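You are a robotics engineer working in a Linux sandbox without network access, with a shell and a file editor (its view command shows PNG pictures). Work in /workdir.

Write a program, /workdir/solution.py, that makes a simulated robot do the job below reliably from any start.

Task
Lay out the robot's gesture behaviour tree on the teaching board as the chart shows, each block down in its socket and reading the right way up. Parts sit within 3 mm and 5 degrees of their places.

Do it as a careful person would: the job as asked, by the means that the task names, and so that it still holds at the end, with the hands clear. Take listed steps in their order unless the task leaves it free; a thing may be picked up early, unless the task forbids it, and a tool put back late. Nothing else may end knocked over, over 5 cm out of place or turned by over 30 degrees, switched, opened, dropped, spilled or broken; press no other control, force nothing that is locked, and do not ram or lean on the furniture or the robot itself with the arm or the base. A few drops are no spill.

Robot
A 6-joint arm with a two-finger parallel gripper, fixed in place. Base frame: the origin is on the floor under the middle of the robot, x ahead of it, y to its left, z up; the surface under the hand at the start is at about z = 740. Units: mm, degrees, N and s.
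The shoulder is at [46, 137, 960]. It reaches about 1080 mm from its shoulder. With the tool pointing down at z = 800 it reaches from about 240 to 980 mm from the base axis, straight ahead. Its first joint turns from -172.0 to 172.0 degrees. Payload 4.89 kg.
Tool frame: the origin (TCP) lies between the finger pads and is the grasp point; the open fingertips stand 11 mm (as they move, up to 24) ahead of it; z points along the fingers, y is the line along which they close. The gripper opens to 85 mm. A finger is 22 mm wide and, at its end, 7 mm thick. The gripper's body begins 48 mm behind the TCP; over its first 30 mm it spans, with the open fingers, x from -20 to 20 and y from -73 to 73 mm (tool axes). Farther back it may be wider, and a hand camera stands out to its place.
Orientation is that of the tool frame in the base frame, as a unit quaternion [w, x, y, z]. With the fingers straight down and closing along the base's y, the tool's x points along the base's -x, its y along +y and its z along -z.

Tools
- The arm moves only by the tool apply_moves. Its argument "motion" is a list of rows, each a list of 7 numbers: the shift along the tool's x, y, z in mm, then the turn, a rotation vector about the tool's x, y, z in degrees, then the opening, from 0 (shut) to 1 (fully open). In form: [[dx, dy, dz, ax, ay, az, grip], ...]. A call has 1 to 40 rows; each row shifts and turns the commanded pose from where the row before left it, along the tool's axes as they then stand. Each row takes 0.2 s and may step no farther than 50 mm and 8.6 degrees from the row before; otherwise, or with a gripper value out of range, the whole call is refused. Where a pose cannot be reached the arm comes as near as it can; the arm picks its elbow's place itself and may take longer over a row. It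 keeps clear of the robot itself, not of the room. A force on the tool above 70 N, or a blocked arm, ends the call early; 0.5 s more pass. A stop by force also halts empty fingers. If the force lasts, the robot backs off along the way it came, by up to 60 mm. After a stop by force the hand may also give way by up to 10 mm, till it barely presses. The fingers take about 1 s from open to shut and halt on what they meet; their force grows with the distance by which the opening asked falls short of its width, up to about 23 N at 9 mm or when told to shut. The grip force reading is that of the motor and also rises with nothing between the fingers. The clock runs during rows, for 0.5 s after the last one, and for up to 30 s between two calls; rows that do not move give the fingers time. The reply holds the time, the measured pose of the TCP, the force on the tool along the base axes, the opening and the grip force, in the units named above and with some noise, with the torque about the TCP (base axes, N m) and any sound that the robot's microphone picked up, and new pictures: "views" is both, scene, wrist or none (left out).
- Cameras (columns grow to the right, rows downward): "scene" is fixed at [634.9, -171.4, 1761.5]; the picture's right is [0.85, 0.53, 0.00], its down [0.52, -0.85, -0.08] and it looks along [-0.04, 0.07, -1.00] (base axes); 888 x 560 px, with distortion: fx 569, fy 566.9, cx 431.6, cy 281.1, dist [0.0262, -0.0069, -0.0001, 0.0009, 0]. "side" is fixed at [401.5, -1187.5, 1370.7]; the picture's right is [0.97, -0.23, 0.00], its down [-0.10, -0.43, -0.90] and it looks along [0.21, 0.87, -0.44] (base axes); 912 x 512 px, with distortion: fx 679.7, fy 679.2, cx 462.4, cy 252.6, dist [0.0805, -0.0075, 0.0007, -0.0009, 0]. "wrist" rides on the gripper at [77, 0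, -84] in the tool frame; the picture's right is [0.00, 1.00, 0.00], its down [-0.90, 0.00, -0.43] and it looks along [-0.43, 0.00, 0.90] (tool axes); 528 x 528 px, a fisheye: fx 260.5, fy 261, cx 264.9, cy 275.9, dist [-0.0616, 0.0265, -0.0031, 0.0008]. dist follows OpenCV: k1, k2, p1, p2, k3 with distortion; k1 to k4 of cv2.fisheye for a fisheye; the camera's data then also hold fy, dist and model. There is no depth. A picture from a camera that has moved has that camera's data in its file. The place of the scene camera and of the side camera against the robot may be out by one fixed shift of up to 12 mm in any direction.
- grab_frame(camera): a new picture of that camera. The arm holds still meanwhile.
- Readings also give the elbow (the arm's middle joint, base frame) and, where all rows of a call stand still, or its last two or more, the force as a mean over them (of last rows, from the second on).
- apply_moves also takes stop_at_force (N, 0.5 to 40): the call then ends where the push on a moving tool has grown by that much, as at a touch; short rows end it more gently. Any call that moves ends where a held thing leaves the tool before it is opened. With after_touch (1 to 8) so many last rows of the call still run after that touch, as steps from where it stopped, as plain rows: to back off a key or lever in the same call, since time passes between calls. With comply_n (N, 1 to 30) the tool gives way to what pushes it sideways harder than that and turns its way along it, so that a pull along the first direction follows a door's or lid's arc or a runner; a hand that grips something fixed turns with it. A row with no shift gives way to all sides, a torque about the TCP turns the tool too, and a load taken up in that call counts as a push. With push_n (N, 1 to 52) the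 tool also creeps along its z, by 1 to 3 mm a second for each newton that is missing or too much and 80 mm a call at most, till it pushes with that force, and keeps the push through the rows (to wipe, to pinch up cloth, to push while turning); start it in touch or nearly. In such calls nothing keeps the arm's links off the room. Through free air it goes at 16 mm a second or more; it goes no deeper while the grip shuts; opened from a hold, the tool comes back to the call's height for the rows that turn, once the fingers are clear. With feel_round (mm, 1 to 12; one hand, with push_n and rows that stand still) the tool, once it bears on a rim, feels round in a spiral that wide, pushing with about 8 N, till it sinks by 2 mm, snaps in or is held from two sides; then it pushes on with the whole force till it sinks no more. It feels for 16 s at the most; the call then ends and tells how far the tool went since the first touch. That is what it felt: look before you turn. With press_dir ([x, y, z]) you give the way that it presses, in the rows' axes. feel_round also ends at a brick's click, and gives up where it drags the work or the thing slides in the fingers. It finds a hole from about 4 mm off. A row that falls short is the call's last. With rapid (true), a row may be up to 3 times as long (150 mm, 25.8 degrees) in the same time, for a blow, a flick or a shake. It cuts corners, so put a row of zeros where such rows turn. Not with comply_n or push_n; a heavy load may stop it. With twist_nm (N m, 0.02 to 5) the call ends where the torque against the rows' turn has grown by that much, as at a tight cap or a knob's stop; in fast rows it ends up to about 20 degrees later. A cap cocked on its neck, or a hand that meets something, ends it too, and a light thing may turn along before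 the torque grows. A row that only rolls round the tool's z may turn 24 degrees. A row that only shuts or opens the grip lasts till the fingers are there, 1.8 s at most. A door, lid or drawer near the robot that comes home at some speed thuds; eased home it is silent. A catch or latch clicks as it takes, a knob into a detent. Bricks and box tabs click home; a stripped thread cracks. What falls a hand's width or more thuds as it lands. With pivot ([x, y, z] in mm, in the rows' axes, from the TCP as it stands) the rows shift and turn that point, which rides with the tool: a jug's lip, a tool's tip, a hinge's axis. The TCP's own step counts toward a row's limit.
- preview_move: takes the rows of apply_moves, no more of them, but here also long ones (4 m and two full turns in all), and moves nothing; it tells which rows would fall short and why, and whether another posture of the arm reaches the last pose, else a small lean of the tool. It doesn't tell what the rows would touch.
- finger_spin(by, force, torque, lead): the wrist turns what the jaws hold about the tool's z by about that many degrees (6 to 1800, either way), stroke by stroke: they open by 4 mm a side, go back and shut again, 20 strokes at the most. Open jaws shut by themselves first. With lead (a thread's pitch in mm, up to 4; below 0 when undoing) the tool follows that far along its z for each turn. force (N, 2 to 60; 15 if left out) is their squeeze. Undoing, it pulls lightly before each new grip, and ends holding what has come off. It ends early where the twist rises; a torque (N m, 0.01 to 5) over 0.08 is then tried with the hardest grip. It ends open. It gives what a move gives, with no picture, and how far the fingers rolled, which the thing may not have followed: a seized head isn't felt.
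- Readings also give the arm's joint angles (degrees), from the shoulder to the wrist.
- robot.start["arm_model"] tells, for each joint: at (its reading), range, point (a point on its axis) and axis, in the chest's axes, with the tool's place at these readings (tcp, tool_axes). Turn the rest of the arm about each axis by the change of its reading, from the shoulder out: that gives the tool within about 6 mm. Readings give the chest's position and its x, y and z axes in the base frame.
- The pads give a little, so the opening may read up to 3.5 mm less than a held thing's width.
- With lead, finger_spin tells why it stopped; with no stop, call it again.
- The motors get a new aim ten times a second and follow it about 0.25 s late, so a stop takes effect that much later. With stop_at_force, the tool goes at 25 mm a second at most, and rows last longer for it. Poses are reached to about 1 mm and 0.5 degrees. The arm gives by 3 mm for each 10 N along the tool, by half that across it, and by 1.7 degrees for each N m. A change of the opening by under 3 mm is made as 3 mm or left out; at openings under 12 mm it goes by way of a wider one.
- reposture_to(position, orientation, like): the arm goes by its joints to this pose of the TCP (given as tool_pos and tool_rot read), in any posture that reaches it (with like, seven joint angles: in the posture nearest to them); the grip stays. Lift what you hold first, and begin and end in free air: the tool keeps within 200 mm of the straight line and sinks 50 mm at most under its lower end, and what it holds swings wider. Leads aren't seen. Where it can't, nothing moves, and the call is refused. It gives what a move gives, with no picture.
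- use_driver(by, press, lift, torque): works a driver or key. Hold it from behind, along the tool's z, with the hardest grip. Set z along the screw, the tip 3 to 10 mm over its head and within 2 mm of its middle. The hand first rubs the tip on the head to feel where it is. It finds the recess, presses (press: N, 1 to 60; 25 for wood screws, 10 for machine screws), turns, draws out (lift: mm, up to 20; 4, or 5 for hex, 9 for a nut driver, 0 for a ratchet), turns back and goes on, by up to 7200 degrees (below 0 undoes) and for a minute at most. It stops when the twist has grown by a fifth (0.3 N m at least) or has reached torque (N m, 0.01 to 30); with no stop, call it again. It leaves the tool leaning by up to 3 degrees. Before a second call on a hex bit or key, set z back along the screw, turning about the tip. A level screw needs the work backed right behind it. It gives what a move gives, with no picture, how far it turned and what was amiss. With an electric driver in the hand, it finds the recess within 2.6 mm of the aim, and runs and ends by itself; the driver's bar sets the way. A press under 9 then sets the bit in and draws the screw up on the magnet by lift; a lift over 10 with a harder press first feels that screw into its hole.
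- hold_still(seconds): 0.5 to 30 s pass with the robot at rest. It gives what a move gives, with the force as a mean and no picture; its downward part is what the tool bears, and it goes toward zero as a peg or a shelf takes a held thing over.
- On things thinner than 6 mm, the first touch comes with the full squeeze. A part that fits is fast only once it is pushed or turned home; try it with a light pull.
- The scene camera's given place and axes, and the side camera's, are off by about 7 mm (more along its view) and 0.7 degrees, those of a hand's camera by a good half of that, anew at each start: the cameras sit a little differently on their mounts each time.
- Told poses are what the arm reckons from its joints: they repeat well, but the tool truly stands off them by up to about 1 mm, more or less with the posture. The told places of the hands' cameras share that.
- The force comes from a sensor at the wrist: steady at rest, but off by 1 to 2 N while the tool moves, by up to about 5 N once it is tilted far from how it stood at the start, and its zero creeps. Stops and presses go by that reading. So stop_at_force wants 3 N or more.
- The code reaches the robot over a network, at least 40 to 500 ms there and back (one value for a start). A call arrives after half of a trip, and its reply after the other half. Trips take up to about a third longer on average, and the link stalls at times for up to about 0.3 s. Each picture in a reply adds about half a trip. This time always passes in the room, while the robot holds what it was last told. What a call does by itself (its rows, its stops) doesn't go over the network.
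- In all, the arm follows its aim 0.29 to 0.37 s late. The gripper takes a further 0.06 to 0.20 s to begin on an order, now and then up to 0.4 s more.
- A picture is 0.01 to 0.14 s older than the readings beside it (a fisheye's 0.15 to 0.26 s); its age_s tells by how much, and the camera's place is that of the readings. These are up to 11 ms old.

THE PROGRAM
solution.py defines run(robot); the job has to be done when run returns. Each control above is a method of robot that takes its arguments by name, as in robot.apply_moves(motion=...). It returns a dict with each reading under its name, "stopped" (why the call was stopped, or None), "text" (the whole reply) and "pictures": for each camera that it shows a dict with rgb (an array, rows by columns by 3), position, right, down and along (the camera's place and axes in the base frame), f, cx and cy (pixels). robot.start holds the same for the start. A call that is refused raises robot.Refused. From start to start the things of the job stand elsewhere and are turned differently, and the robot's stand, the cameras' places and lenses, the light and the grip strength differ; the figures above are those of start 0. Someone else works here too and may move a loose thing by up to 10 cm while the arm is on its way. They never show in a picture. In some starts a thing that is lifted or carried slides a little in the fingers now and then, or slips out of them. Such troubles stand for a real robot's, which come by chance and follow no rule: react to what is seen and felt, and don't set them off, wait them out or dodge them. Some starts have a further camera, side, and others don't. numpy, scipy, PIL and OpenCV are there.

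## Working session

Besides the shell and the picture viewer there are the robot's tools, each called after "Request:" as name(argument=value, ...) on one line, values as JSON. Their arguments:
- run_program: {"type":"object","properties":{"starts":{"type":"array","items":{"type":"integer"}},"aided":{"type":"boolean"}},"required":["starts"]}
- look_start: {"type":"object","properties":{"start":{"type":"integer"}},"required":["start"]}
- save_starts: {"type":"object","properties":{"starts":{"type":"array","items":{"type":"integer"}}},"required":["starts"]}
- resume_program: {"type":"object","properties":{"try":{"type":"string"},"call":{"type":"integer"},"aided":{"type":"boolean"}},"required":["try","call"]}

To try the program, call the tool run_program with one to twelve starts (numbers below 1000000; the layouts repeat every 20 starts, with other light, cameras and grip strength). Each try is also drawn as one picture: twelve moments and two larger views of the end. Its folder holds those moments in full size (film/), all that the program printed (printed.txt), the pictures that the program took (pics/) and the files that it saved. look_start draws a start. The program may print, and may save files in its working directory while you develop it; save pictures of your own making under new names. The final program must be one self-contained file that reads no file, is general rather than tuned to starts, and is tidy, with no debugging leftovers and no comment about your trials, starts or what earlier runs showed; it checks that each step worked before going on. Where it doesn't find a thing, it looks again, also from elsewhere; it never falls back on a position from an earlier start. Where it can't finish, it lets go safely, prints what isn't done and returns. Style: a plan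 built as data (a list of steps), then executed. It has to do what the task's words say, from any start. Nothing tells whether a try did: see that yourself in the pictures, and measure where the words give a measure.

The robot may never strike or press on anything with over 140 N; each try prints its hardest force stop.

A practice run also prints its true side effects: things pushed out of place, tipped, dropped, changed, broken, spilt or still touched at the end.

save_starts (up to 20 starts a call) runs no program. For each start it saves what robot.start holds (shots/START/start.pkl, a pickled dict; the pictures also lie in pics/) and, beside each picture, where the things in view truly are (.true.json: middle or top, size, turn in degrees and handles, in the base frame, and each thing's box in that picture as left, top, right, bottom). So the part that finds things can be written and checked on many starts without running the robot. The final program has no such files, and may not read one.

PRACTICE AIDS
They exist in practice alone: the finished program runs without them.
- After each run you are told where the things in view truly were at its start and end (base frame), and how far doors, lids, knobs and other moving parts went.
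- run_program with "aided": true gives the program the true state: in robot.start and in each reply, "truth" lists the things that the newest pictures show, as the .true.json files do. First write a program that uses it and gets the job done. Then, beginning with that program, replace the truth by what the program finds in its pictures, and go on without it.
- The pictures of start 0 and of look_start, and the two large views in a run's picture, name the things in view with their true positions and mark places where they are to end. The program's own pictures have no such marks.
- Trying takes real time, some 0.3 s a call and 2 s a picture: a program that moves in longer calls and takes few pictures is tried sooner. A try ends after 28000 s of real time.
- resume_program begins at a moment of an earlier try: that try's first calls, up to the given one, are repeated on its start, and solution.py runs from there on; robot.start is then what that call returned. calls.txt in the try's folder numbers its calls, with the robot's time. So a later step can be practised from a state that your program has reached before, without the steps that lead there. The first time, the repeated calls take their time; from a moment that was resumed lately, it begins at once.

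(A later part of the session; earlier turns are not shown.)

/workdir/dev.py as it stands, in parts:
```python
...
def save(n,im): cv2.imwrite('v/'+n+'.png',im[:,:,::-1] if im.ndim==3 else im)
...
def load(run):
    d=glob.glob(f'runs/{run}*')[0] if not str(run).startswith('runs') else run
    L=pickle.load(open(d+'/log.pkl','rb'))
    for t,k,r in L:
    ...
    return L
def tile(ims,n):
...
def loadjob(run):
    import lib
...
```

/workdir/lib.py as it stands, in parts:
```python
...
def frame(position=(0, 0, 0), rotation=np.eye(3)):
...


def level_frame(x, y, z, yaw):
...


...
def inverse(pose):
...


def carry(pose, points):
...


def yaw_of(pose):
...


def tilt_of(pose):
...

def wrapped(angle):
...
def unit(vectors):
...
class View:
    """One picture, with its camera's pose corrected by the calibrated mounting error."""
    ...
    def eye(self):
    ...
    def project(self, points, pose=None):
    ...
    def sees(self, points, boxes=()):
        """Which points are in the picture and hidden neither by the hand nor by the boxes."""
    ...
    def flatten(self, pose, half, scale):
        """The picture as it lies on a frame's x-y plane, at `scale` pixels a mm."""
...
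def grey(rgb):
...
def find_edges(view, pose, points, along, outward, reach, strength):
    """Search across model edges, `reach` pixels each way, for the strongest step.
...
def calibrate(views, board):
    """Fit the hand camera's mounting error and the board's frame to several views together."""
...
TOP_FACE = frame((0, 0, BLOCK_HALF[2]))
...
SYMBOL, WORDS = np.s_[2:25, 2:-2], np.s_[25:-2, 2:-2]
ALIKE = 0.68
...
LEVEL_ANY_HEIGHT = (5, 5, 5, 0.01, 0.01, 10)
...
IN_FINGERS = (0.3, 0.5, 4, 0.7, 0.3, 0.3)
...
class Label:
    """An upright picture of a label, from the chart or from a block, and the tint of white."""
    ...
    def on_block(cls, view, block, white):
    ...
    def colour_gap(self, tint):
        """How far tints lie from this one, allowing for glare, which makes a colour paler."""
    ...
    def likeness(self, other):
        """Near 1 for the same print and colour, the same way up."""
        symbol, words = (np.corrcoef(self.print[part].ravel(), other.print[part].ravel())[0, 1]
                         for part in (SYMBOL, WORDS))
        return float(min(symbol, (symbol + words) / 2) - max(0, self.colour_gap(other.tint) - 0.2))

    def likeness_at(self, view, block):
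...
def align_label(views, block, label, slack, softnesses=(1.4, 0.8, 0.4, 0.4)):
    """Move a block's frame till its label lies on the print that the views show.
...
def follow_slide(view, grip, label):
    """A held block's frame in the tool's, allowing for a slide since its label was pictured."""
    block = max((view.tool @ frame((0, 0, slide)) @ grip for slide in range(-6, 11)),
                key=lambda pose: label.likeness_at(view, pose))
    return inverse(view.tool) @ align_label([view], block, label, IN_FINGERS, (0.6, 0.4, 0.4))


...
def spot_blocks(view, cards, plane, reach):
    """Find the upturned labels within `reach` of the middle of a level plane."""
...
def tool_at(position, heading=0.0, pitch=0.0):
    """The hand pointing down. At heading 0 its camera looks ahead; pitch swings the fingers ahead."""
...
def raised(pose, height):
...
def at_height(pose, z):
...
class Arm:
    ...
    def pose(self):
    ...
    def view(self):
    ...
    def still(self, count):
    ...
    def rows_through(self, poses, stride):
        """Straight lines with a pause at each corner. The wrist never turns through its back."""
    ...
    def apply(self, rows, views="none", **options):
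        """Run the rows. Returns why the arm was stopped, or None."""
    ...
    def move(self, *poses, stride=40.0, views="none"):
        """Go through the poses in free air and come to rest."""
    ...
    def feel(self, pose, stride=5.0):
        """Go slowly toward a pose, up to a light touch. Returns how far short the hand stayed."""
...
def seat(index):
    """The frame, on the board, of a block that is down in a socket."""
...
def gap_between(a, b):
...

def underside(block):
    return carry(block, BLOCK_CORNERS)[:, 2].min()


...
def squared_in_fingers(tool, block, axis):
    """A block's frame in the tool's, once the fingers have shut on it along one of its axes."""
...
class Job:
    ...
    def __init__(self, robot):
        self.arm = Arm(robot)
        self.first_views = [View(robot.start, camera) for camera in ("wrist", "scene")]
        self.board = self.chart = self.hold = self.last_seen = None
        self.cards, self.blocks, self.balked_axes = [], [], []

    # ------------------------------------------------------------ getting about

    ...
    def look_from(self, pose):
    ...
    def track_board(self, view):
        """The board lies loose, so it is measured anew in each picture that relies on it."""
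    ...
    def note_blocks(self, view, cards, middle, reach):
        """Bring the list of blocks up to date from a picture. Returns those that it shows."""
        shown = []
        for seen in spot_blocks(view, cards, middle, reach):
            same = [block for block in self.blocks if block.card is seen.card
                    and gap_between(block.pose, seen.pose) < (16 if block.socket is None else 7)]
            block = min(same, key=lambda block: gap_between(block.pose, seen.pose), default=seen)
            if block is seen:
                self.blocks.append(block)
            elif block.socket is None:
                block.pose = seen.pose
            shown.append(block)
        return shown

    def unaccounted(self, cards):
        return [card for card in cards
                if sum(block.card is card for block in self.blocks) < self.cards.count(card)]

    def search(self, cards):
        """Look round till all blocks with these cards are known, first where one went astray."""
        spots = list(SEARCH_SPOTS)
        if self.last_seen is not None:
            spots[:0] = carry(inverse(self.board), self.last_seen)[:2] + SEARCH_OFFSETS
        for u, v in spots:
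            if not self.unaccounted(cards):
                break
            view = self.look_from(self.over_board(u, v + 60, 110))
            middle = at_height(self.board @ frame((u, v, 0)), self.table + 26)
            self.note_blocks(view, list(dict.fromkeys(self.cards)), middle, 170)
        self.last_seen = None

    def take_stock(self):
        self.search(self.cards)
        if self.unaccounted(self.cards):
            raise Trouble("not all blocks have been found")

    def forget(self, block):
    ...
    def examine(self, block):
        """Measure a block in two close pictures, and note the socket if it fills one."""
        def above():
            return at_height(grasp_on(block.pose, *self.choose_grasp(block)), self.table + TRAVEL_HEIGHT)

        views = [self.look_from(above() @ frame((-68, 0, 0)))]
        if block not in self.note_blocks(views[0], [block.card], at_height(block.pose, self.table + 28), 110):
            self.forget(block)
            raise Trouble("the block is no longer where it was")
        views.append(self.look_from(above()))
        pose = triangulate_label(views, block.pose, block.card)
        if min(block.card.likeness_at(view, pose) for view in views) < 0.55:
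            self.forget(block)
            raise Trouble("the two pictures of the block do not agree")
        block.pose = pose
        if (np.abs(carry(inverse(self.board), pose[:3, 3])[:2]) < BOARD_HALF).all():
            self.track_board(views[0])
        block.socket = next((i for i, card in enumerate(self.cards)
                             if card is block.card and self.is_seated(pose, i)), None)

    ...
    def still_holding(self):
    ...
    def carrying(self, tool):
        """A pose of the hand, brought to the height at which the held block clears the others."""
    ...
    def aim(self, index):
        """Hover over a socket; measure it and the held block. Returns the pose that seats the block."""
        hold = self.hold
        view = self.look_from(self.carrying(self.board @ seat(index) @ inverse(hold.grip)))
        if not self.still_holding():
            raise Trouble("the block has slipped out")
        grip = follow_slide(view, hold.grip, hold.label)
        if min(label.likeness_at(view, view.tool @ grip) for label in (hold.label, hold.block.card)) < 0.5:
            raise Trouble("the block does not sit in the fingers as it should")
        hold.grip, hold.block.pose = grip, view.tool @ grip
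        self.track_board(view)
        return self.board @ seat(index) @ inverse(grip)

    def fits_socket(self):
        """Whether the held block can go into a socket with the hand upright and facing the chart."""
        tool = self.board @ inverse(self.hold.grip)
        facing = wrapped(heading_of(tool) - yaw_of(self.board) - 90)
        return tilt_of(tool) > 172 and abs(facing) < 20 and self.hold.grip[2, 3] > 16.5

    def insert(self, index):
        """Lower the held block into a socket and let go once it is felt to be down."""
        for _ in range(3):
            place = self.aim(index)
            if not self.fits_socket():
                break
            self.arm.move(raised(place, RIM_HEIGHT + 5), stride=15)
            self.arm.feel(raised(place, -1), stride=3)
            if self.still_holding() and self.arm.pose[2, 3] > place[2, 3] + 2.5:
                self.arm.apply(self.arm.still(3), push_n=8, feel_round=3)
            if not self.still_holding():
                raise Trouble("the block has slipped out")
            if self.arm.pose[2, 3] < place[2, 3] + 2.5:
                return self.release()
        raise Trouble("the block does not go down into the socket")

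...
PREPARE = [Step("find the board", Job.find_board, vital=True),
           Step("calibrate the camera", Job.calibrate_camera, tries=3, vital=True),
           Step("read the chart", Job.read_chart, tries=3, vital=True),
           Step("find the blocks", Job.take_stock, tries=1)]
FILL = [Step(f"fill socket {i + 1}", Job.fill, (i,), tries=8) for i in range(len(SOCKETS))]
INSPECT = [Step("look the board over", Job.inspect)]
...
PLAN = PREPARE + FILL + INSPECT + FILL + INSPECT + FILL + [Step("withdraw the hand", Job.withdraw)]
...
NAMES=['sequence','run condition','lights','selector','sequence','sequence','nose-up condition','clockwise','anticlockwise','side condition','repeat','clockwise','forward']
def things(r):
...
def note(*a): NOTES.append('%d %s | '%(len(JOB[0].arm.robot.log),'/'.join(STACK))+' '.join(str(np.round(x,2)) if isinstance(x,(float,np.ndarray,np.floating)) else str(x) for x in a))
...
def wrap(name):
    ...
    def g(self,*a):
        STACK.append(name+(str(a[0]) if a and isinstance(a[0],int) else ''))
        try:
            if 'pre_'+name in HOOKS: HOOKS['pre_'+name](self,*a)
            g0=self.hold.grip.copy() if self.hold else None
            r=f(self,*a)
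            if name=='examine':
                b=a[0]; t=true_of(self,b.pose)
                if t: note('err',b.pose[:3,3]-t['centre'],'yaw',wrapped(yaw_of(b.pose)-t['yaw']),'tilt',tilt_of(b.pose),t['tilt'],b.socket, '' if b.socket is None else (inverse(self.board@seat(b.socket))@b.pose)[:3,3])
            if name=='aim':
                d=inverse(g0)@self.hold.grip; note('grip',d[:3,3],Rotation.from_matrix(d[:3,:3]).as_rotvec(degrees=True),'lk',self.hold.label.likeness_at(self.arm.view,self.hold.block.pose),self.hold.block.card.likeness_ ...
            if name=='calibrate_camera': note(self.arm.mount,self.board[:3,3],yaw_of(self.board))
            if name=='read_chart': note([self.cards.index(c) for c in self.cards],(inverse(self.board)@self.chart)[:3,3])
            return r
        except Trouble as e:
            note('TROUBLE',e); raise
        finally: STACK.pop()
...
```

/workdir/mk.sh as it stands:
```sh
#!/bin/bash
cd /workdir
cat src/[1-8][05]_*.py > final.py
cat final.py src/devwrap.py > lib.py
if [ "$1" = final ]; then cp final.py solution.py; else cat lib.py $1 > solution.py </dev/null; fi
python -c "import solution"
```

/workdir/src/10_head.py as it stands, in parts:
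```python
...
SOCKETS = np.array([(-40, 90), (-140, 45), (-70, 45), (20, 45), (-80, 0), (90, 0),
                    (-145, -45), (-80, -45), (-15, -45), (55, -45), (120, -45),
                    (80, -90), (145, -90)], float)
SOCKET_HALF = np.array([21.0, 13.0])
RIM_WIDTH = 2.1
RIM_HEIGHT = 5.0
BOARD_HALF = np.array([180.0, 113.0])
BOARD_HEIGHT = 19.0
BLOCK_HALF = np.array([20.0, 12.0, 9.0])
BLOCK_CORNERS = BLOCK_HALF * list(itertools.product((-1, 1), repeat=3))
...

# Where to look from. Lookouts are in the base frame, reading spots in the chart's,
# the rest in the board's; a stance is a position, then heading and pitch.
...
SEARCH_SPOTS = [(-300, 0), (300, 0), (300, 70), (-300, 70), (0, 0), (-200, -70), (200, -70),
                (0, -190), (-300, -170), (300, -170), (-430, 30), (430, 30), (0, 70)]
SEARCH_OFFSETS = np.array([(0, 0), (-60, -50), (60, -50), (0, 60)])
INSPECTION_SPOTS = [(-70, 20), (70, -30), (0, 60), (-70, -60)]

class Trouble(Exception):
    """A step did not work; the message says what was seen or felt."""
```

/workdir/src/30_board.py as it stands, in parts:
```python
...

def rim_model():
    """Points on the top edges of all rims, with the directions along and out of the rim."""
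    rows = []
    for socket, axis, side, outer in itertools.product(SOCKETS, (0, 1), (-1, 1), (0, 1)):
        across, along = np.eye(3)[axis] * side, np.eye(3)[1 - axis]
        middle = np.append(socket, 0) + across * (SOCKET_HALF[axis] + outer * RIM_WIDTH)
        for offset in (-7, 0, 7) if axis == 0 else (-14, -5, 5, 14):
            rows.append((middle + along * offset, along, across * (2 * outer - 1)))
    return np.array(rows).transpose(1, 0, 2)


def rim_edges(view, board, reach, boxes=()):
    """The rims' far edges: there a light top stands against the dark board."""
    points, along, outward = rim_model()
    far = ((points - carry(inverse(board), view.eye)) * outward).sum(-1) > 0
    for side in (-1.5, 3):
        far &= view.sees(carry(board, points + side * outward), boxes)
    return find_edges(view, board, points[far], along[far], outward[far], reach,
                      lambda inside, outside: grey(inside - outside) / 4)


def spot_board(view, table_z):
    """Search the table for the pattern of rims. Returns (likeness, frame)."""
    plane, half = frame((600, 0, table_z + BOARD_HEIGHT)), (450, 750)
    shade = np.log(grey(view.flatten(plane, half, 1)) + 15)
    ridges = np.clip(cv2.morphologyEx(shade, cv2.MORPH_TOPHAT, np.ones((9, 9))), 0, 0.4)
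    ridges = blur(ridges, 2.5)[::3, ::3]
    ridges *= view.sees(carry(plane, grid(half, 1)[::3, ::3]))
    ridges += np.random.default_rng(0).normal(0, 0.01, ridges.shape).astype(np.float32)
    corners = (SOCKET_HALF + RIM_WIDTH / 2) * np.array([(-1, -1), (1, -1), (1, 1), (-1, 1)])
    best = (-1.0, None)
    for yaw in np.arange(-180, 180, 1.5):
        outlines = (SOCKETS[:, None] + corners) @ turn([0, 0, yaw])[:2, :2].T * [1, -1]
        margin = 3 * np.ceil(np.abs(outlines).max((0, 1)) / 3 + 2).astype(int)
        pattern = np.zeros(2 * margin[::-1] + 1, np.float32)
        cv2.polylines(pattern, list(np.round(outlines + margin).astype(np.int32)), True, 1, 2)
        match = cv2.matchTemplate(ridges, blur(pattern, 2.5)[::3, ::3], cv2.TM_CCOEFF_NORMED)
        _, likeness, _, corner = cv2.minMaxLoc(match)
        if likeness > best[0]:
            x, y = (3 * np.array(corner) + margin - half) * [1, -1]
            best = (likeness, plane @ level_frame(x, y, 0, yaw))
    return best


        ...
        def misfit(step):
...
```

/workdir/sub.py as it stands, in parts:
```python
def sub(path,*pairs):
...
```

```bash
cd /workdir && grep -E "aim[0-9]* \| (grip|TROU)|down|board" runs/006_start9/txt.txt | grep -v examine | cut -d'|' -f2 | paste - - - | cut -c1-230; echo; grep -E "fill(8|12)" runs/006_start7/txt.txt | cut -c1-170 | head -30;  cat > t17.py <<'E'
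from lib import *
from dev import *
run='runs/006_start14'
L=load(run); mount,board,chart,K=loadjob(run)
I=[i for i,(t,k,r) in enumerate(L) if t.startswith('fill2') and r.get('pictures')]
print([(i,L[i][0]) for i in I[:9]])
save('a',np.vstack([tile([L[i][2]['pictures']['wrist']['rgb'][130:420,120:410] for i in I[:10]],5),tile([cv2.resize(K[2].rgb,(290,170))],5)]))
E
python t17.py
```

```text
 board [ 0.04  0.26 -0.  ] 0.02 0.99 121	 grip [-0.65 -0.48  0.29] [-0.15  0.04  0.03] lk 0.94 0.75 err [-0.67  1.12  0.3 ]	 down [-2.1  -0.28  0.84] [-0.9, -0.3, 0.6] stopped in row 3: it sank and bears again, or is held from t
 board [-0.03  0.05 -0.02] -0.03 1.0 98	 grip [-0.   -0.02  0.29] [-0.04  0.09 -0.06] lk 0.94 0.82 err [-0.04  0.83 -0.05]	 down [-1.05 -1.    1.1 ] [0.0, -0.3, 0.8] stopped in row 3: it sank and bears again, or is held from t
 board [ 0.1  -0.13  0.08] 0.06 0.99 110	 grip [-0.41 -0.13  0.13] [ 0.01  0.11 -0.05] lk 0.94 0.75 err [ 0.04  1.44 -0.46]	 down [0.05 0.09 0.79] [0.2, 0.2, 1.3] stopped in row 6: the force on the tool changed by as much a
 board [-0.16 -0.25 -0.  ] 0.12 0.98 138	 grip [0.39 0.1  0.11] [0.25 0.01 0.16] lk 0.95 0.71 err [ 0.48  0.71 -1.35]	 down [ 0.16 -0.1  -0.1 ] [0.3, -0.1, 2.3] None
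 board [-0.23  0.12 -0.1 ] -0.03 1.0 101	 grip [ 0.13  0.23 -0.28] [ 0.    0.1  -0.01] lk 0.93 0.71 err [ 0.23  0.65 -0.55]	 down [ 0.21 -0.53 -0.1 ] [-0.4, 0.0, 3.3] None
 board [-0.11  0.27 -0.05] -0.03 0.98 103	 grip [-0.49 -0.31  0.04] [-0.17 -0.16 -0.18] lk 0.94 0.67 err [-0.35  1.2  -0.68]	 down [-0.57 -0.77  0.27] [0.2, -0.3, 1.2] stopped in row 3: it sank and bears again, or is held from t
 board [-0.12  0.16  0.09] -0.02 1.0 54	 grip [-0.19  0.11 -3.87] [-0.27  0.24 -0.13] lk 0.94 0.89 err [ 0.05  0.99 -0.7 ]	 down [-0.3   0.16  0.75] [0.2, -0.8, 1.0] stopped in row 6: the force on the tool changed by as much a
 board [-0.51  0.3  -0.07] 0.06 1.0 68	 grip [ 0.35 -0.13 -0.09] [-0.21 -0.23 -0.05] lk 0.91 0.67 err [-0.55  0.67 -1.46]	 down [ 0.26 -0.25  1.68] [0.1, -0.5, -0.3] stopped in row 5: the force on the tool changed by as much a
 board [-0.02 -0.07  0.03] 0.03 1.0 62	 grip [-0.02  0.07 -0.05] [ 0.18 -0.11 -0.03] lk 0.94 0.64 err [ 0.38  0.42 -1.11]	 down [-0.29  0.03 -0.36] [0.5, 0.3, 2.6] None
 board [-0.21 -0.15  0.17] -0.05 0.98 47	 grip [0.15 0.25 0.12] [ 0.43 -0.14 -0.11] lk 0.95 0.88 err [ 0.43  0.34 -0.69]	 down [0.29 0.5  0.36] [1.1, 0.5, 4.3] None
 board [ 0.27 -0.42  0.01] -0.09 0.97 34	 grip [0.18 0.1  0.18] [-0.22  0.01 -0.05] lk 0.92 0.77 err [0.02 0.83 0.38]	 down [-0.35 -0.18  0.83] [0.7, -0.1, 1.0] stopped in row 3: it sank and bears again, or is held from t
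 board [-0.14 -0.22  0.01] -0.11 1.0 18	 grip [-0.13 -0.07 -0.28] [-0.03  0.04 -0.13] lk 0.91 0.75 err [ 0.39  0.82 -1.87]	 down [ 0.11 -0.23  0.18] [1.6, 0.9, 3.3] None
 board [-0.   -0.03 -0.01] 0.03 1.0 8	 grip [-0.21  0.23 -0.45] [-0.14 -0.03  0.08] lk 0.84 0.84 err [ 0.56  0.73 -0.92]	 down [0.07 0.02 0.42] [0.3, 0.1, 3.2] None
 board [-0.25  0.02  0.  ] -0.12 1.0 1	 board [-0.26  0.09 -0.  ] -0.0 1.0 26	 board [ 0.08 -0.01  0.  ] 0.04 1.0 1
 board [-0.26 -0.06 -0.  ] -0.21 1.0 22		

126 fill8/examine | err [ 1.02 -0.26 -0.06] yaw 0.54 tilt 0.0 0 None 
131 fill8/insert8/aim8 | TROUBLE stopped in row 9: the held thing left the tool; the commanded pose is now the measured one
131 fill8/insert8 | TROUBLE stopped in row 9: the held thing left the tool; the commanded pose is now the measured one
131 fill8 | TROUBLE stopped in row 9: the held thing left the tool; the commanded pose is now the measured one
136 fill8/examine | board [-0.54 -0.05 -0.25] 0.16 1.0 63
136 fill8/examine | err [0.73 0.24 0.2 ] yaw 0.82 tilt 0.0 0 None 
141 fill8/insert8/aim8 | board [ 0.48 -0.09  0.  ] 0.03 1.0 60
141 fill8/insert8/aim8 | grip [ 0.09 -0.06 -0.12] [-0.15  0.11  0.06] lk 0.95 0.79 err [ 0.6   0.01 -0.13]
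143 fill8/insert8/release | down [-0.22 -0.56  0.73] [0.3, -0.8, 0.7] stopped in row 6: the force on the tool changed by as much a
147 fill8/examine | board [-0.07  0.34 -0.09] -0.1 1.0 50
147 fill8/examine | err [ 0.66  0.58 -0.15] yaw 0.64 tilt 0.0 0 8 [ 0.69 -0.09  0.31]
188 fill12/examine | err [ 1.12  0.15 -0.07] yaw -0.07 tilt 0.0 0 None 
193 fill12/insert12/aim12 | board [-0.05  0.04 -0.01] 0.07 1.0 8
193 fill12/insert12/aim12 | grip [ 0.05 -0.22 -0.08] [ 0.07 -0.01 -0.09] lk 0.93 0.7 err [ 1.43 -0.24  0.05]
195 fill12/insert12/release | down [-0.15 -0.5   1.11] [-0.8, 0.6, 3.2] None
199 fill12/examine | board [0. 0. 0.] 0.0 0.0 0
201 fill12/examine | TROUBLE the board was not where it had been
201 fill12 | TROUBLE the board was not where it had been
204 fill12/examine | board [0. 0. 0.] 0.0 0.0 0
206 fill12/examine | TROUBLE the board was not where it had been
206 fill12 | TROUBLE the board was not where it had been
209 fill12/examine | board [ 0.28 -0.01 -0.  ] -0.09 1.0 4
209 fill12/examine | err [ 0.81  0.28 -0.22] yaw 0.57 tilt 0.0 0 12 [-0.21  0.29  0.23]
[(42, 'fill2/examine'), (43, 'fill2/examine'), (46, 'fill2/pick'), (48, 'fill2/insert2/aim2'), (55, 'fill2/examine'), (57, 'fill2/search'), (58, 'fill2/search'), (59, 'fill2/examine'), (61, 'fill2/search')]
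```

View /workdir/v/a.png

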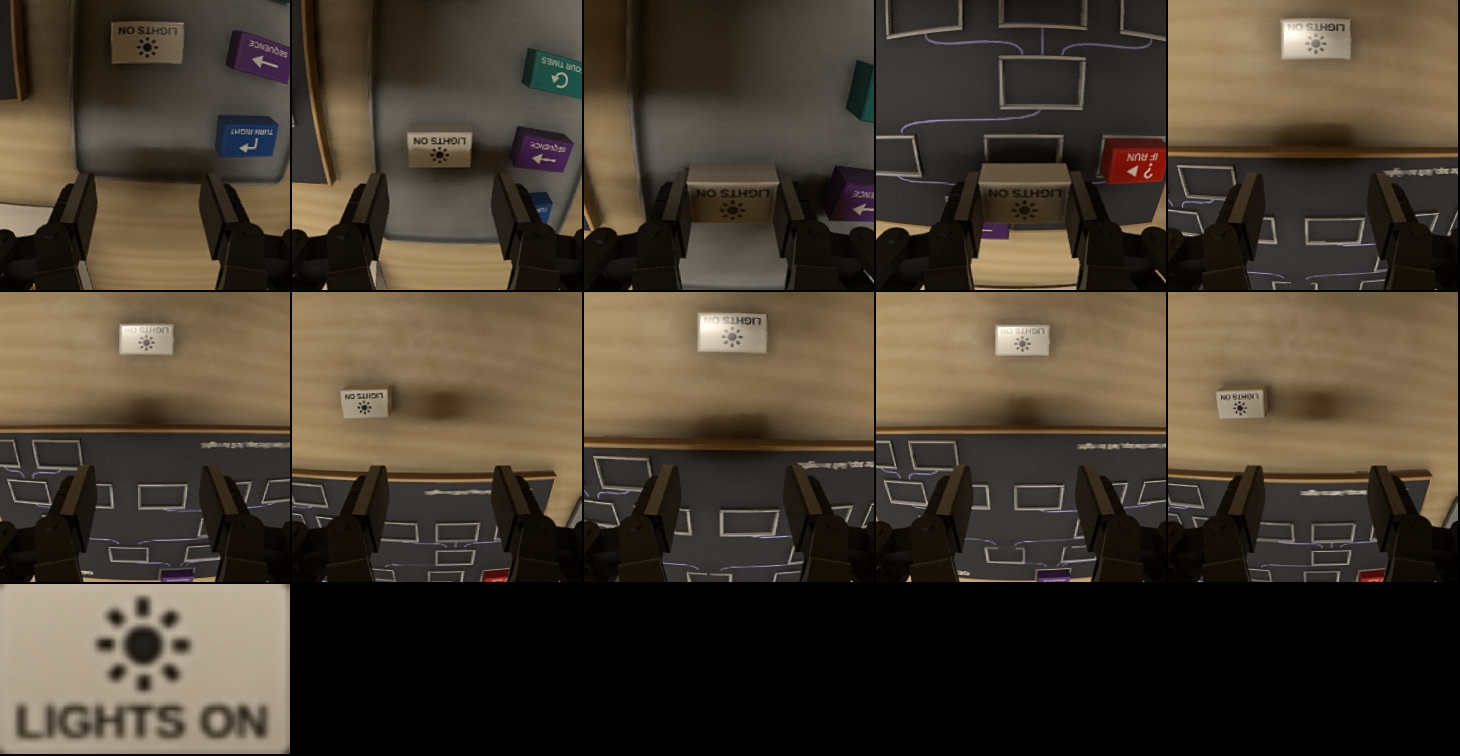

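```bash
cd /workdir && cat > t18.py <<'E'
from lib import *
from dev import *
for run in ('runs/006_start9','runs/006_start7','runs/006_start10'):
    L=load(run)
    for i,(t,k,r) in enumerate(L):
        if 'feel_round' in k:
            q=L[i-1][2]; blk=lambda r:min(things(r),key=lambda t:np.linalg.norm(np.array(t['centre'])-r['tool_pos']))['centre']
            print(run[-2:],t[:6],L[i-2][2]['tool_pos'][2],q['tool_pos'],blk(q),q['contact_force'],q['stopped'][:16],'->',r['tool_pos'],blk(r),round(r['time_s']-q['time_s'],1))
print(q['text'][:600]); print(r['text'][:300])
run='runs/006_start14'
L=load(run); mount,board,chart,K=loadjob(run)
V=[View(r,mount=mount) for t,k,r in L if t=='calibrate_camera' and r.get('pictures')]
m,board,s=calibrate(V,board)
ims=[]
for v in (V[0],V[3]):
  for c in ((180,-113),(-180,-113),(180,113),(0,-113)):
    im=v.flatten(board@frame((*c,-5)),(15,15),8).copy()
    im[120,::6]=(255,0,0); im[::6,120]=(255,0,0); ims.append(im)
save('a',tile(ims,4))
v=View(L[55][2],mount=mount); p=level_frame(408,-177,749,-87)
p=align_label([v],p,K[2],LEVEL_ANY_HEIGHT); o=Label.on_block(v,p,K[2].white); print(K[2].likeness(o),K[2].colour_gap(o.tint),[np.corrcoef(K[2].print[s].ravel(),o.print[s].ravel())[0,1] for s in (SYMBOL,WORDS)])
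for z in (758,763,768): print(z,len(spot_blocks(v,[K[2]],level_frame(408,-177,z,-87),110)))
E
python t18.py
```

```text
t9 fill0/ 792.0 [751.4, -126.2, 785.1] [751.0, -127.0, 766.0] [-0.3, 0.0, 0.8] stopped in row 5 -> [749.4, -127.0, 781.9] [750.0, -128.0, 763.0] 7.4
t9 fill1/ 790.6 [714.4, -22.7, 784.5] [714.0, -23.0, 766.0] [0.1, -0.4, -0.2] stopped in row 5 -> [713.6, -23.9, 781.9] [713.0, -24.0, 763.0] 5.8
t9 fill5/ 792.4 [647.5, -248.1, 784.3] [647.0, -249.0, 765.0] [-0.6, -0.2, -0.2] stopped in row 5 -> [647.0, -249.4, 782.0] [647.0, -250.0, 763.0] 6.5
t9 fill10 791.4 [599.7, -274.8, 784.9] [600.0, -275.0, 765.0] [-0.2, -0.3, 0.2] stopped in row 5 -> [599.5, -274.9, 782.5] [599.0, -276.0, 763.0] 6.6
t7 fill3/ 792.1 [702.9, -137.6, 784.6] [702.0, -138.0, 766.0] [-0.3, -0.2, -0.3] stopped in row 5 -> [701.2, -138.9, 782.5] [701.0, -139.0, 764.0] 6.0
t7 fill4/ 791.4 [661.5, -36.2, 784.2] [661.0, -36.0, 765.0] [-0.7, -0.7, -0.2] stopped in row 5 -> [660.8, -36.8, 782.5] [660.0, -37.0, 764.0] 6.5
t7 fill6/ 791.5 [620.0, 30.6, 784.1] [619.0, 31.0, 765.0] [0.1, -0.3, -0.2] stopped in row 5 -> [619.2, 29.9, 782.4] [618.0, 30.0, 764.0] 5.7
10 fill2/ 793.0 [667.0, 96.6, 786.8] [667.0, 97.0, 767.0] [-0.4, -0.3, -0.2] stopped in row 4 -> [665.6, 94.6, 783.4] [666.0, 95.0, 763.0] 6.4
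10 fill4/ 791.0 [620.2, 104.8, 783.2] [621.0, 105.0, 765.0] [-0.1, -0.8, -0.7] stopped in row 5 -> [619.1, 106.4, 781.7] [620.0, 107.0, 763.0] 17.9
10 fill10 791.0 [578.7, -93.9, 783.4] [579.0, -94.0, 765.0] [-0.7, -0.5, -0.5] stopped in row 5 -> [577.6, -94.0, 781.8] [578.0, -94.0, 764.0] 6.8
time_s: 454.2
tool_pos: [578.7, -93.9, 783.4]
tool_rot: [0.002, -0.007, 1.0, 0.003]
contact_force: [-0.7, -0.5, -0.5]
torque: [0.08, 0.02, -0.01]
width: 40.0
finger_force: 35.0
joint angles: [-25.2, 25.3, 0.0, 119.2, 144.5, 89.6, -26.0]
elbow: [227.1, -70.8, 1344.1]
joints allow a turn about the tool's z of: [200.0, -150.0]
chest position: [-0.1, 0.0, 960.1]
chest axes: [[1.0, 0.0, 0.0], [0.0, 1.0, 0.0], [0.0, 0.0, 1.0]]
stopped in row 5: the force on the tool changed by as much as was asked; the commanded pose now lies on the row's line, as far along as the tool got
time_s: 553.3
tool_pos: [521.0, 25.2, 977.3]
tool_rot: [0.002, -0.007, 1.0, 0.001]
contact_force: [0.0, -0.5, -0.2]
mean force: [-0.06, -0.49, -0.24]
torque: [0.06, 0.0, 0.01]
width: 84.9
finger_force: 0.0
joint angles: [-13.8, -1.9, 0.0, 116.9, 115.2, 89.9, -14.6]
elbow: [47.9, 10.1, 1384.9]
joints
0.9092054739931958 0.022940885 [np.float64(0.9283592755984991), np.float64(0.8900516723878925)]
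758 1
763 1
768 0
```

View /workdir/v/a.png

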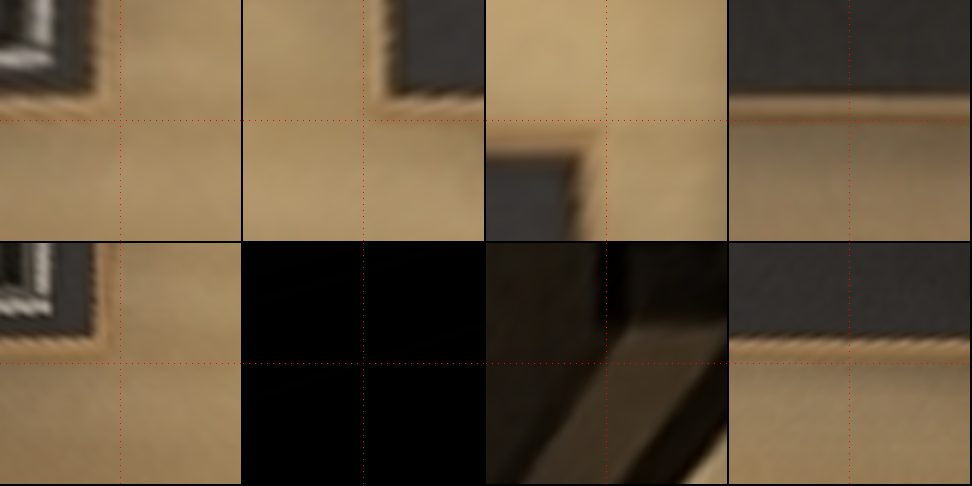

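```bash
cd /workdir && cat > t19.py <<'E'
from lib import *
from dev import *
import sys
for run in sys.argv[1:]:
    L=load(run); mount,board,chart,K=loadjob(run)
    R=[]
    for i,(t,k,r) in enumerate(L):
        if t.endswith('pick') and r.get('pictures') and 'aim' in L[i+2][0] and L[i+2][2].get('pictures') and L[i+2][2]['width']>35:
            card=K[int(t.split('/')[0][4:])]
            row=[]
            for j in (i,i+2):
                v=View(L[j][2],mount=mount)
                g=inverse(tool_at((0,0,19),90))
                g=max((frame((0,0,s))@g for s in range(-3,7)),key=lambda g:card.likeness_at(v,v.tool@g))
                p=align_label([v],v.tool@g,card,(2,2,.01,.01,.01,2),(.8,.4,.4))
                q=inverse(v.tool)@p; row+=[q[1,3],wrapped(yaw_of(inverse(g)@q))]
            R.append(row+L[i][2]['contact_force'][1:2])
    R=np.array(R); print(run,R.mean(0),R.std(0)); print(R.T[[0,2,4]])
E
python t19.py runs/006_start{9,7,10}
```

```text
runs/006_start9 [-0.19  0.25 -0.11  0.22  0.02] [0.26 0.19 0.17 0.17 0.2 ]
[[-0.73 -0.06 -0.35 -0.06 -0.37 -0.62 -0.14  0.27 -0.13 -0.01  0.07 -0.09 -0.22]
 [-0.09 -0.05  0.04 -0.46 -0.52 -0.08  0.02 -0.04 -0.08 -0.12 -0.12  0.05 -0.  ]
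 [-0.2  -0.1  -0.3   0.5   0.   -0.2   0.1   0.    0.    0.2   0.2   0.1  -0.1 ]]
runs/006_start7 [ 0.15  0.19  0.22  0.24 -0.36] [0.2  0.19 0.23 0.18 0.15]
[[ 0.22 -0.17  0.09  0.07  0.35  0.09 -0.11  0.08  0.08  0.38  0.44 -0.06  0.51]
 [ 0.17 -0.06  0.09  0.18  0.36  0.27 -0.07  0.06 -0.03  0.41  0.77  0.26  0.46]
 [-0.2  -0.2  -0.4  -0.4  -0.4  -0.5  -0.1  -0.4  -0.5  -0.5  -0.5  -0.5  -0.1 ]]
runs/006_start10 [-0.2   0.06 -0.25  0.04 -0.22] [0.15 0.19 0.15 0.22 0.18]
[[-0.21 -0.36  0.04 -0.17 -0.13 -0.48 -0.41 -0.2  -0.23 -0.27 -0.22  0.08 -0.09]
 [-0.35 -0.28 -0.25  0.12 -0.36 -0.24 -0.29 -0.15 -0.22 -0.37 -0.12 -0.55 -0.12]
 [-0.4  -0.3  -0.2   0.2  -0.1   0.   -0.3  -0.2  -0.3  -0.5  -0.3  -0.4  -0.1 ]]
```

```bash
cd /workdir && python - <<'E'
from sub import sub
sub('src/10_head.py','BOARD_HEIGHT = 19.0\n','BOARD_FACE_HALF = np.array([177.0, 110.0])\nBOARD_HEIGHT = 19.0\n',
'# Where to look from.','''# Heights at which an upturned label may lie: in a tray, on the board, on another block.
LABEL_HEIGHTS = (21.0, 35.0, 50.0)

# Where to look from.''',
'INSPECTION_SPOTS','EXAMINING_OFFSETS = [(-68, 45, 0), (-68, -45, 0), (-90, 0, 0)]\nINSPECTION_SPOTS')
s=open('src/30_board.py').read()
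a=s.index('def rim_model'); b=s.index('def spot_board')
s=s[:a]+'''def edge_model():
    """Points on the rims' top edges and round the board's dark face, each with the direction
    along its edge and the one from light to dark."""
    rows = []
    for axis, side in itertools.product((0, 1), (-1, 1)):
        across, along = np.eye(3)[axis] * side, np.eye(3)[1 - axis]
        for socket, outer in itertools.product(SOCKETS, (0, 1)):
            middle = np.append(socket, 0) + across * (SOCKET_HALF[axis] + outer * RIM_WIDTH)
            for offset in (-7, 0, 7) if axis == 0 else (-14, -5, 5, 14):
                rows.append((middle + along * offset, along, across * (2 * outer - 1)))
        middle = across * BOARD_FACE_HALF[axis] - (0, 0, RIM_HEIGHT)
        for offset in np.arange(5 - BOARD_FACE_HALF[1 - axis], BOARD_FACE_HALF[1 - axis], 10):
            rows.append((middle + along * offset, along, -across))
    return np.array(rows).transpose(1, 0, 2)


def board_edges(view, board, reach, boxes=()):
    """The face's border and the rims' far edges: there something light stands against the dark."""
    points, along, outward = edge_model()
    clear = (((points - carry(inverse(board), view.eye)) * outward).sum(-1) > 0) | (points[:, 2] < 0)
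    for side in (-1.5, 3):
        clear &= view.sees(carry(board, points + side * outward), boxes)
    return find_edges(view, board, points[clear], along[clear], outward[clear], reach,
                      lambda inside, outside: grey(inside - outside) / 4)


'''+s[b:]
open('src/30_board.py','w').write(s.replace('rim_edges','board_edges'))
sub('src/devwrap.py','rim_edges','board_edges')
sub('src/45_label.py','''        return float(min(symbol, (symbol + words) / 2) - max(0, self.colour_gap(other.tint) - 0.2))
''','''        return float(min(symbol, (symbol + words) / 2) - np.clip(self.colour_gap(other.tint) - 0.2, 0, 0.15))
''')
sub('src/70_job.py','''def underside(block):''','''def gap_in_view(view, a, b):
    """How far apart the labels of two blocks appear, whatever their heights."""
    first, second = ((block @ TOP_FACE)[:3, 3] - view.eye for block in (a, b))
    return float(np.linalg.norm(np.cross(first, unit(second))))


def underside(block):''',
'''                    and gap_between(block.pose, seen.pose) < (16 if block.socket is None else 7)]
            block = min(same, key=lambda block: gap_between(block.pose, seen.pose), default=seen)''',
'''                    and gap_in_view(view, block.pose, seen.pose) < (16 if block.socket is None else 5)]
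            block = min(same, key=lambda block: gap_in_view(view, block.pose, seen.pose), default=seen)''',
'''        return [card for card in cards
''','''        return [card for card in dict.fromkeys(cards)
''',
'def search(self, cards):','def search(self, cards, heights=LABEL_HEIGHTS):',
'''            middle = at_height(self.board @ frame((u, v, 0)), self.table + 26)
            self.note_blocks(view, list(dict.fromkeys(self.cards)), middle, 170)
''','''            for height in heights:
                if self.unaccounted(cards):
                    middle = at_height(self.board @ frame((u, v, 0)), self.table + height)
                    self.note_blocks(view, self.unaccounted(cards), middle, 170)
''',
'self.search(self.cards)','self.search(self.cards, LABEL_HEIGHTS[:1])',
'''        views = [self.look_from(above() @ frame((-68, 0, 0)))]
        if block not in self.note_blocks(views[0], [block.card], at_height(block.pose, self.table + 28), 110):
            self.forget(block)
''','''        for offset in EXAMINING_OFFSETS:
            views = [self.look_from(above() @ frame(offset))]
            if block in self.note_blocks(views[0], [block.card], frame((block.pose @ TOP_FACE)[:3, 3]), 110):
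                break
        else:
            self.forget(block)
''',
'''        grip = follow_slide(view, hold.grip, hold.label)
        if min(label.likeness_at(view, view.tool @ grip) for label in (hold.label, hold.block.card)) < 0.5:
            raise Trouble("the block does not sit in the fingers as it should")
        hold.grip, hold.block.pose = grip, view.tool @ grip
        self.track_board(view)
        return self.board @ seat(index) @ inverse(grip)
''','''        hold.block.pose = follow_slide(view, hold.grip, hold.label)
        if hold.label.likeness_at(view, hold.block.pose) < ALIKE:
            raise Trouble("the block has turned in the fingers")
        hold.grip = squared_in_fingers(view.tool, hold.block.pose, 0)
        self.track_board(view)
        return self.board @ seat(index) @ inverse(hold.grip)
''',
'''        self.balked_axes = []
        self.arm.move(self.carrying(self.arm.pose), stride=20)
''','''        self.balked_axes = []
        self.arm.move(self.carrying(self.arm.pose), stride=20)
''',
'''        return tilt_of(tool) > 172 and abs(facing) < 20 and self.hold.grip[2, 3] > 16.5
''','''        return (tilt_of(tool) > 172 and abs(facing) < 20 and self.hold.grip[2, 3] > 16.5
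                and self.hold.label.likeness(self.hold.block.card) > 0.25)
''',
'''            self.arm.feel(raised(place, -1), stride=3)
            if self.still_holding() and self.arm.pose[2, 3] > place[2, 3] + 2.5:
                self.arm.apply(self.arm.still(3), push_n=8, feel_round=3)
''','''            if all(self.arm.feel(raised(place, -1), stride) > 2.5 for stride in (3, 2)):
                self.arm.apply(self.arm.still(3), push_n=8, feel_round=3)
''')
sub('src/45_label.py','''    """A held block's frame in the tool's, allowing for a slide since its label was pictured."""''',
'''    """A held block's frame, allowing for a slide in the fingers since its label was pictured."""''',
'return inverse(view.tool) @ align_label([view], block, label, IN_FINGERS','return align_label([view], block, label, IN_FINGERS')
sub('src/devwrap.py',"self.hold.block.card.likeness_at(self.arm.view,self.hold.block.pose)","self.hold.label.likeness(self.hold.block.card)")
E
./mk.sh; cat > t20.py <<'E'
from lib import *
from dev import *
import sys
for run in sys.argv[1:]:
    L=load(run); mount,board,chart,K=loadjob(run)
    V=[View(r,mount=mount) for t,k,r in L if t=='calibrate_camera' and r.get('pictures')]
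    m,b,s=calibrate(V,board); print(m-mount,b[:3,3],round(s,2))
    R=[]
    for v in V:
        e=board_edges(v,b,2); mf=e.misfit(b); px=np.linalg.norm(v.project(carry(b,e.points+[.7,.7,0]))-v.project(carry(b,e.points)),axis=1)
        R+=[(p[0],p[1],x) for p,x in zip(e.points,mf) if p[2]<0]
    R=np.array(R)
    print([ (round(np.median(R[k,2]),2),round(np.std(R[k,2]),2)) for k in (R[:,0]>176,R[:,0]<-176,R[:,1]>109,R[:,1]<-109)])
E
python t20.py runs/006_start{9,7,10,14}
```

```text
[-0.   -0.12 -0.01 -0.04 -0.    0.  ] [ 657.49 -157.65  758.14] 0.99
[(np.float64(-0.01), np.float64(0.17)), (np.float64(0.04), np.float64(0.16)), (np.float64(-0.01), np.float64(0.55)), (np.float64(-0.07), np.float64(0.1))]
[-0.03 -0.04 -0.02 -0.02  0.01  0.  ] [ 659.22 -115.55  758.59] 0.99
[(np.float64(-0.0), np.float64(0.23)), (np.float64(0.04), np.float64(0.17)), (np.float64(0.12), np.float64(0.45)), (np.float64(-0.07), np.float64(0.13))]
[ 0.04  0.04  0.11  0.03 -0.01 -0.03] [622.09  25.47 757.91] 0.99
[(np.float64(-0.14), np.float64(0.18)), (np.float64(-0.08), np.float64(0.23)), (np.float64(-0.1), np.float64(0.37)), (np.float64(-0.09), np.float64(0.14))]
[ 0.05  0.04  0.02  0.01 -0.01 -0.01] [ 595.06 -166.43  758.31] 0.99
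[(np.float64(-0.08), np.float64(0.1)), (np.float64(0.12), np.float64(0.19)), (np.float64(0.13), np.float64(0.42)), (np.float64(0.01), np.float64(0.1))]
```

```bash
cd /workdir && cat > src/inject.py <<'E'

# ======== development only: drop blocks on purpose to practise the recovery
DROPPED=set(); RNG=[None]
def drop(job,index):
    if RNG[0] is None: RNG[0]=np.random.default_rng(int(abs(job.arm.mount.sum())*1e4))
    rng=RNG[0]
    if index in DROPPED or index not in DROP_AT: return
    DROPPED.add(index); arm=job.arm
    goal=job.carrying(job.board@seat(index)@inverse(job.hold.grip))
    if rng.random()<HARSH:
        t=rng.uniform(.1,1.0); p=(1-t)*arm.pose[:3,3]+t*goal[:3,3]
        arm.move(tool_at(p+[0,0,rng.uniform(10,25)],rng.uniform(-80,80),rng.choice([-50,-45,25])) if abs(p[1]-job.board[1,3])>0 else goal)
        arm.apply([[0]*6+[.7]]*3); arm.apply(arm.still(3))
        arm.move(tool_at(arm.pose[:3,3]+[0,0,5]))
    else:
        rows=arm.rows_through([goal],40.)
        k=int(rng.integers(max(0,len(rows)-8),max(1,len(rows)-2)))
        for r in rows[k:]: r[6]=.7
        arm.apply(rows[:k+3]+[[0]*6+[.7]]); arm.apply(arm.still(3))
    arm.apply(arm.still(1),views='both')
    T=[t for t in things(arm.reading) if t['name']==NAMES[index]+' block']
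    T=[t for t in T if not any(gap_between(frame(t['centre']),b.pose)<4 and b is not job.hold.block for b in job.blocks)]
    note('DROP',[(carry(inverse(job.board),t['centre']).round(),t['tilt'],t['yaw']) for t in T])
    raise Trouble('dropped on purpose')
HOOKS['pre_aim']=drop
E
cat > src/cfg1.py <<'E'
DROP_AT=range(3,13); HARSH=0.0
PLAN[:]=PREPARE+FILL+INSPECT+PLAN[-1:]
for s in FILL: s.tries=4
SEARCH_SPOTS[4:]=[]
_print=print
def print(*a):
    if not str(a[0]).startswith('fill'): _print(*a)
E
./mk.sh "src/inject.py src/cfg1.py"
```

```text
(no output)
```

Request:
run_program(starts=[11,12,13], aided=true)

```text
start 11: the program ran to its end; ended at 984 s after 386 calls; force stops 0; side effects: none; picture: runs/007_start11/film.png
truly, at the start (base frame, mm): teaching board middle [686.0, -111.0, 749.0], turned -90.0 degrees; sequence block middle [613.0, 150.0, 753.0], turned -89.0 degrees; run condition block middle [668.0, 150.0, 753.0], turned -88.0 degrees; lights block middle [723.0, 150.0, 753.0], turned -87.0 degrees; selector block middle [613.0, -442.0, 753.0], turned -87.0 degrees; sequence block middle [723.0, 222.0, 753.0], turned -95.0 degrees; sequence block middle [778.0, 150.0, 753.0], turned -90.0 degrees; nose-up condition block middle [668.0, -442.0, 753.0], turned -89.0 degrees; clockwise block middle [723.0, -442.0, 753.0], turned -93.0 degrees; anticlockwise block middle [668.0, -370.0, 753.0], turned -89.0 degrees; side condition block middle [613.0, -370.0, 753.0], turned -92.0 degrees; repeat block middle [668.0, 222.0, 753.0], turned -94.0 degrees; clockwise block middle [778.0, 222.0, 753.0], turned -85.0 degrees; forward block middle [723.0, -370.0, 753.0], turned -93.0 degrees; node tray middle [695.0,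 186.0, 746.0], turned -90.0 degrees; white jack plug middle [582.0, 311.0, 746.0], turned -90.0 degrees
truly, at the end (base frame, mm): teaching board middle [686.0, -112.0, 749.0], turned -90.0 degrees; sequence block middle [683.0, 40.0, 766.0], turned -82.0 degrees; run condition block middle [733.0, 28.0, 763.0], turned -91.0 degrees; lights block middle [732.0, -42.0, 763.0], turned -90.0 degrees; selector block middle [731.0, -132.0, 763.0], turned -90.0 degrees; sequence block middle [687.0, -32.0, 763.0], turned -90.0 degrees; sequence block middle [777.0, -72.0, 763.0], turned -90.0 degrees; nose-up condition block middle [642.0, 34.0, 763.0], turned -90.0 degrees; clockwise block middle [723.0, -442.0, 753.0], turned -93.0 degrees; anticlockwise block middle [642.0, -97.0, 763.0], turned -90.0 degrees; side condition block middle [641.0, -167.0, 763.0], turned -90.0 degrees; repeat block middle [641.0, -232.0, 763.0], turned -90.0 degrees; clockwise block middle [508.0, -119.0, 749.0], turned -99.0 degrees; forward block middle [473.0, -111.0, 752.0], turned -96.0 degrees; tree chart middle [954.0, -81.0, 873.0], turned -87.0 degrees; block tray middle [695.0, -406.0, 746.0], turned -90.0 degrees
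setting the block down: stopped in row 7: the held thing left the tool; the commanded pose is now the measured one
Not done: sockets [6, 8, 12, 13] lack their blocks.
TRUTH [(5, ([777.0, -72.0, 763.0], 0, -90.0)), (7, ([508.0, -119.0, 749.0], 0, -99.0)), (11, ([508.0, -119.0, 749.0], 0, -99.0)), (12, ([473.0, -111.0, 752.0], 90, -96.0))] cpu 117

start 12: the program ran to its end; ended at 1030 s after 342 calls; force stops 0; side effects: none; picture: runs/007_start12/film.png
truly, at the start (base frame, mm): teaching board middle [624.0, -62.0, 749.0], turned -87.0 degrees; sequence block middle [563.0, 200.0, 753.0], turned -89.0 degrees; run condition block middle [618.0, 200.0, 753.0], turned -88.0 degrees; lights block middle [673.0, 200.0, 753.0], turned -87.0 degrees; selector block middle [563.0, -392.0, 753.0], turned -87.0 degrees; sequence block middle [673.0, 272.0, 753.0], turned -95.0 degrees; sequence block middle [728.0, 200.0, 753.0], turned -90.0 degrees; nose-up condition block middle [618.0, -392.0, 753.0], turned -89.0 degrees; clockwise block middle [673.0, -392.0, 753.0], turned -94.0 degrees; anticlockwise block middle [618.0, -320.0, 753.0], turned -89.0 degrees; side condition block middle [563.0, -320.0, 753.0], turned -92.0 degrees; repeat block middle [618.0, 272.0, 753.0], turned -94.0 degrees; clockwise block middle [728.0, 272.0, 753.0], turned -86.0 degrees; forward block middle [673.0, -320.0, 753.0], turned -93.0 degrees; white jack plug middle [532.0, 361.0, 746.0], turned -90.0 degrees; yellow jack plug middle [532.0, 391.0, 746.0], turned -90.0 degrees
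truly, at the end (base frame, mm): teaching board middle [622.0, -61.0, 749.0], turned -86.0 degrees; sequence block middle [577.0, 182.0, 764.0], turned -65.0 degrees; run condition block middle [658.0, 81.0, 763.0], turned -86.0 degrees; lights block middle [663.0, 11.0, 763.0], turned -86.0 degrees; selector block middle [668.0, -79.0, 763.0], turned -86.0 degrees; sequence block middle [617.0, 18.0, 763.0], turned -86.0 degrees; sequence block middle [710.0, -16.0, 763.0], turned -86.0 degrees; nose-up condition block middle [604.0, -170.0, 767.0], turned -86.0 degrees; clockwise block middle [572.0, 16.0, 763.0], turned -86.0 degrees; anticlockwise block middle [576.0, -49.0, 763.0], turned -87.0 degrees; side condition block middle [581.0, -119.0, 763.0], turned -86.0 degrees; repeat block middle [617.0, -64.0, 766.0], turned -126.0 degrees; clockwise block middle [689.0, 137.0, 760.0], turned -24.0 degrees; forward block middle [541.0, -211.0, 763.0], turned -86.0 degrees; block tray middle [644.0, -362.0, 746.0], turned -90.0 degrees; tree chart middle [895.0, -35.0, 873.0], turned -91.0 degrees
Not done: sockets [6, 7, 11, 12] lack their blocks.
TRUTH [(5, ([710.0, -16.0, 763.0], 0, -86.0)), (6, ([604.0, -170.0, 767.0], 23, -86.0)), (10, ([617.0, -64.0, 766.0], 90, -126.0)), (11, ([572.0, 16.0, 763.0], 0, -86.0))] cpu 191

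start 13: the program ran to its end; ended at 1026 s after 358 calls; force stops 0; side effects: none; picture: runs/007_start13/film.png
truly, at the start (base frame, mm): teaching board middle [622.0, -101.0, 749.0], turned -91.0 degrees; sequence block middle [552.0, 152.0, 753.0], turned -91.0 degrees; run condition block middle [607.0, 150.0, 753.0], turned -90.0 degrees; lights block middle [662.0, 149.0, 753.0], turned -89.0 degrees; selector block middle [563.0, -442.0, 753.0], turned -87.0 degrees; sequence block middle [664.0, 221.0, 753.0], turned -97.0 degrees; sequence block middle [717.0, 147.0, 753.0], turned -92.0 degrees; nose-up condition block middle [618.0, -442.0, 753.0], turned -89.0 degrees; clockwise block middle [673.0, -442.0, 753.0], turned -93.0 degrees; anticlockwise block middle [618.0, -370.0, 753.0], turned -89.0 degrees; side condition block middle [563.0, -370.0, 753.0], turned -92.0 degrees; repeat block middle [609.0, 222.0, 753.0], turned -95.0 degrees; clockwise block middle [719.0, 219.0, 753.0], turned -87.0 degrees; forward block middle [673.0, -370.0, 753.0], turned -93.0 degrees; node tray middle [635.0, 185.0, 746.0], turned -92.0 degrees; tree chart middle [916.0, -90.0, 873.0], turned -89.0 degrees
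truly, at the end (base frame, mm): teaching board middle [620.0, -99.0, 749.0], turned -92.0 degrees; sequence block middle [633.0, 46.0, 763.0], turned -88.0 degrees; run condition block middle [670.0, 39.0, 763.0], turned -92.0 degrees; lights block middle [668.0, -31.0, 763.0], turned -92.0 degrees; selector block middle [665.0, -121.0, 763.0], turned -92.0 degrees; sequence block middle [623.0, -19.0, 763.0], turned -92.0 degrees; sequence block middle [712.0, -62.0, 763.0], turned -92.0 degrees; nose-up condition block middle [580.0, 47.0, 763.0], turned -92.0 degrees; clockwise block middle [528.0, -177.0, 763.0], turned -92.0 degrees; anticlockwise block middle [593.0, -187.0, 767.0], turned -92.0 degrees; side condition block middle [570.0, -310.0, 756.0], turned 90.0 degrees; repeat block middle [611.0, 26.0, 766.0], turned -76.0 degrees; clockwise block middle [578.0, -18.0, 763.0], turned -92.0 degrees; forward block middle [611.0, -384.0, 753.0], turned 39.0 degrees; node tray middle [635.0, 185.0, 746.0], turned -92.0 degrees; block tray middle [645.0, -406.0, 746.0], turned -90.0 degrees
Not done: sockets [6, 9, 10, 11, 13] lack their blocks.
TRUTH [(5, ([712.0, -62.0, 763.0], 0, -92.0)), (8, ([593.0, -187.0, 767.0], 23, -92.0)), (9, ([570.0, -310.0, 756.0], 155, 90.0)), (10, ([611.0, 26.0, 766.0], 90, -76.0)), (12, ([611.0, -384.0, 753.0], 180, 39.0))] cpu 190
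```

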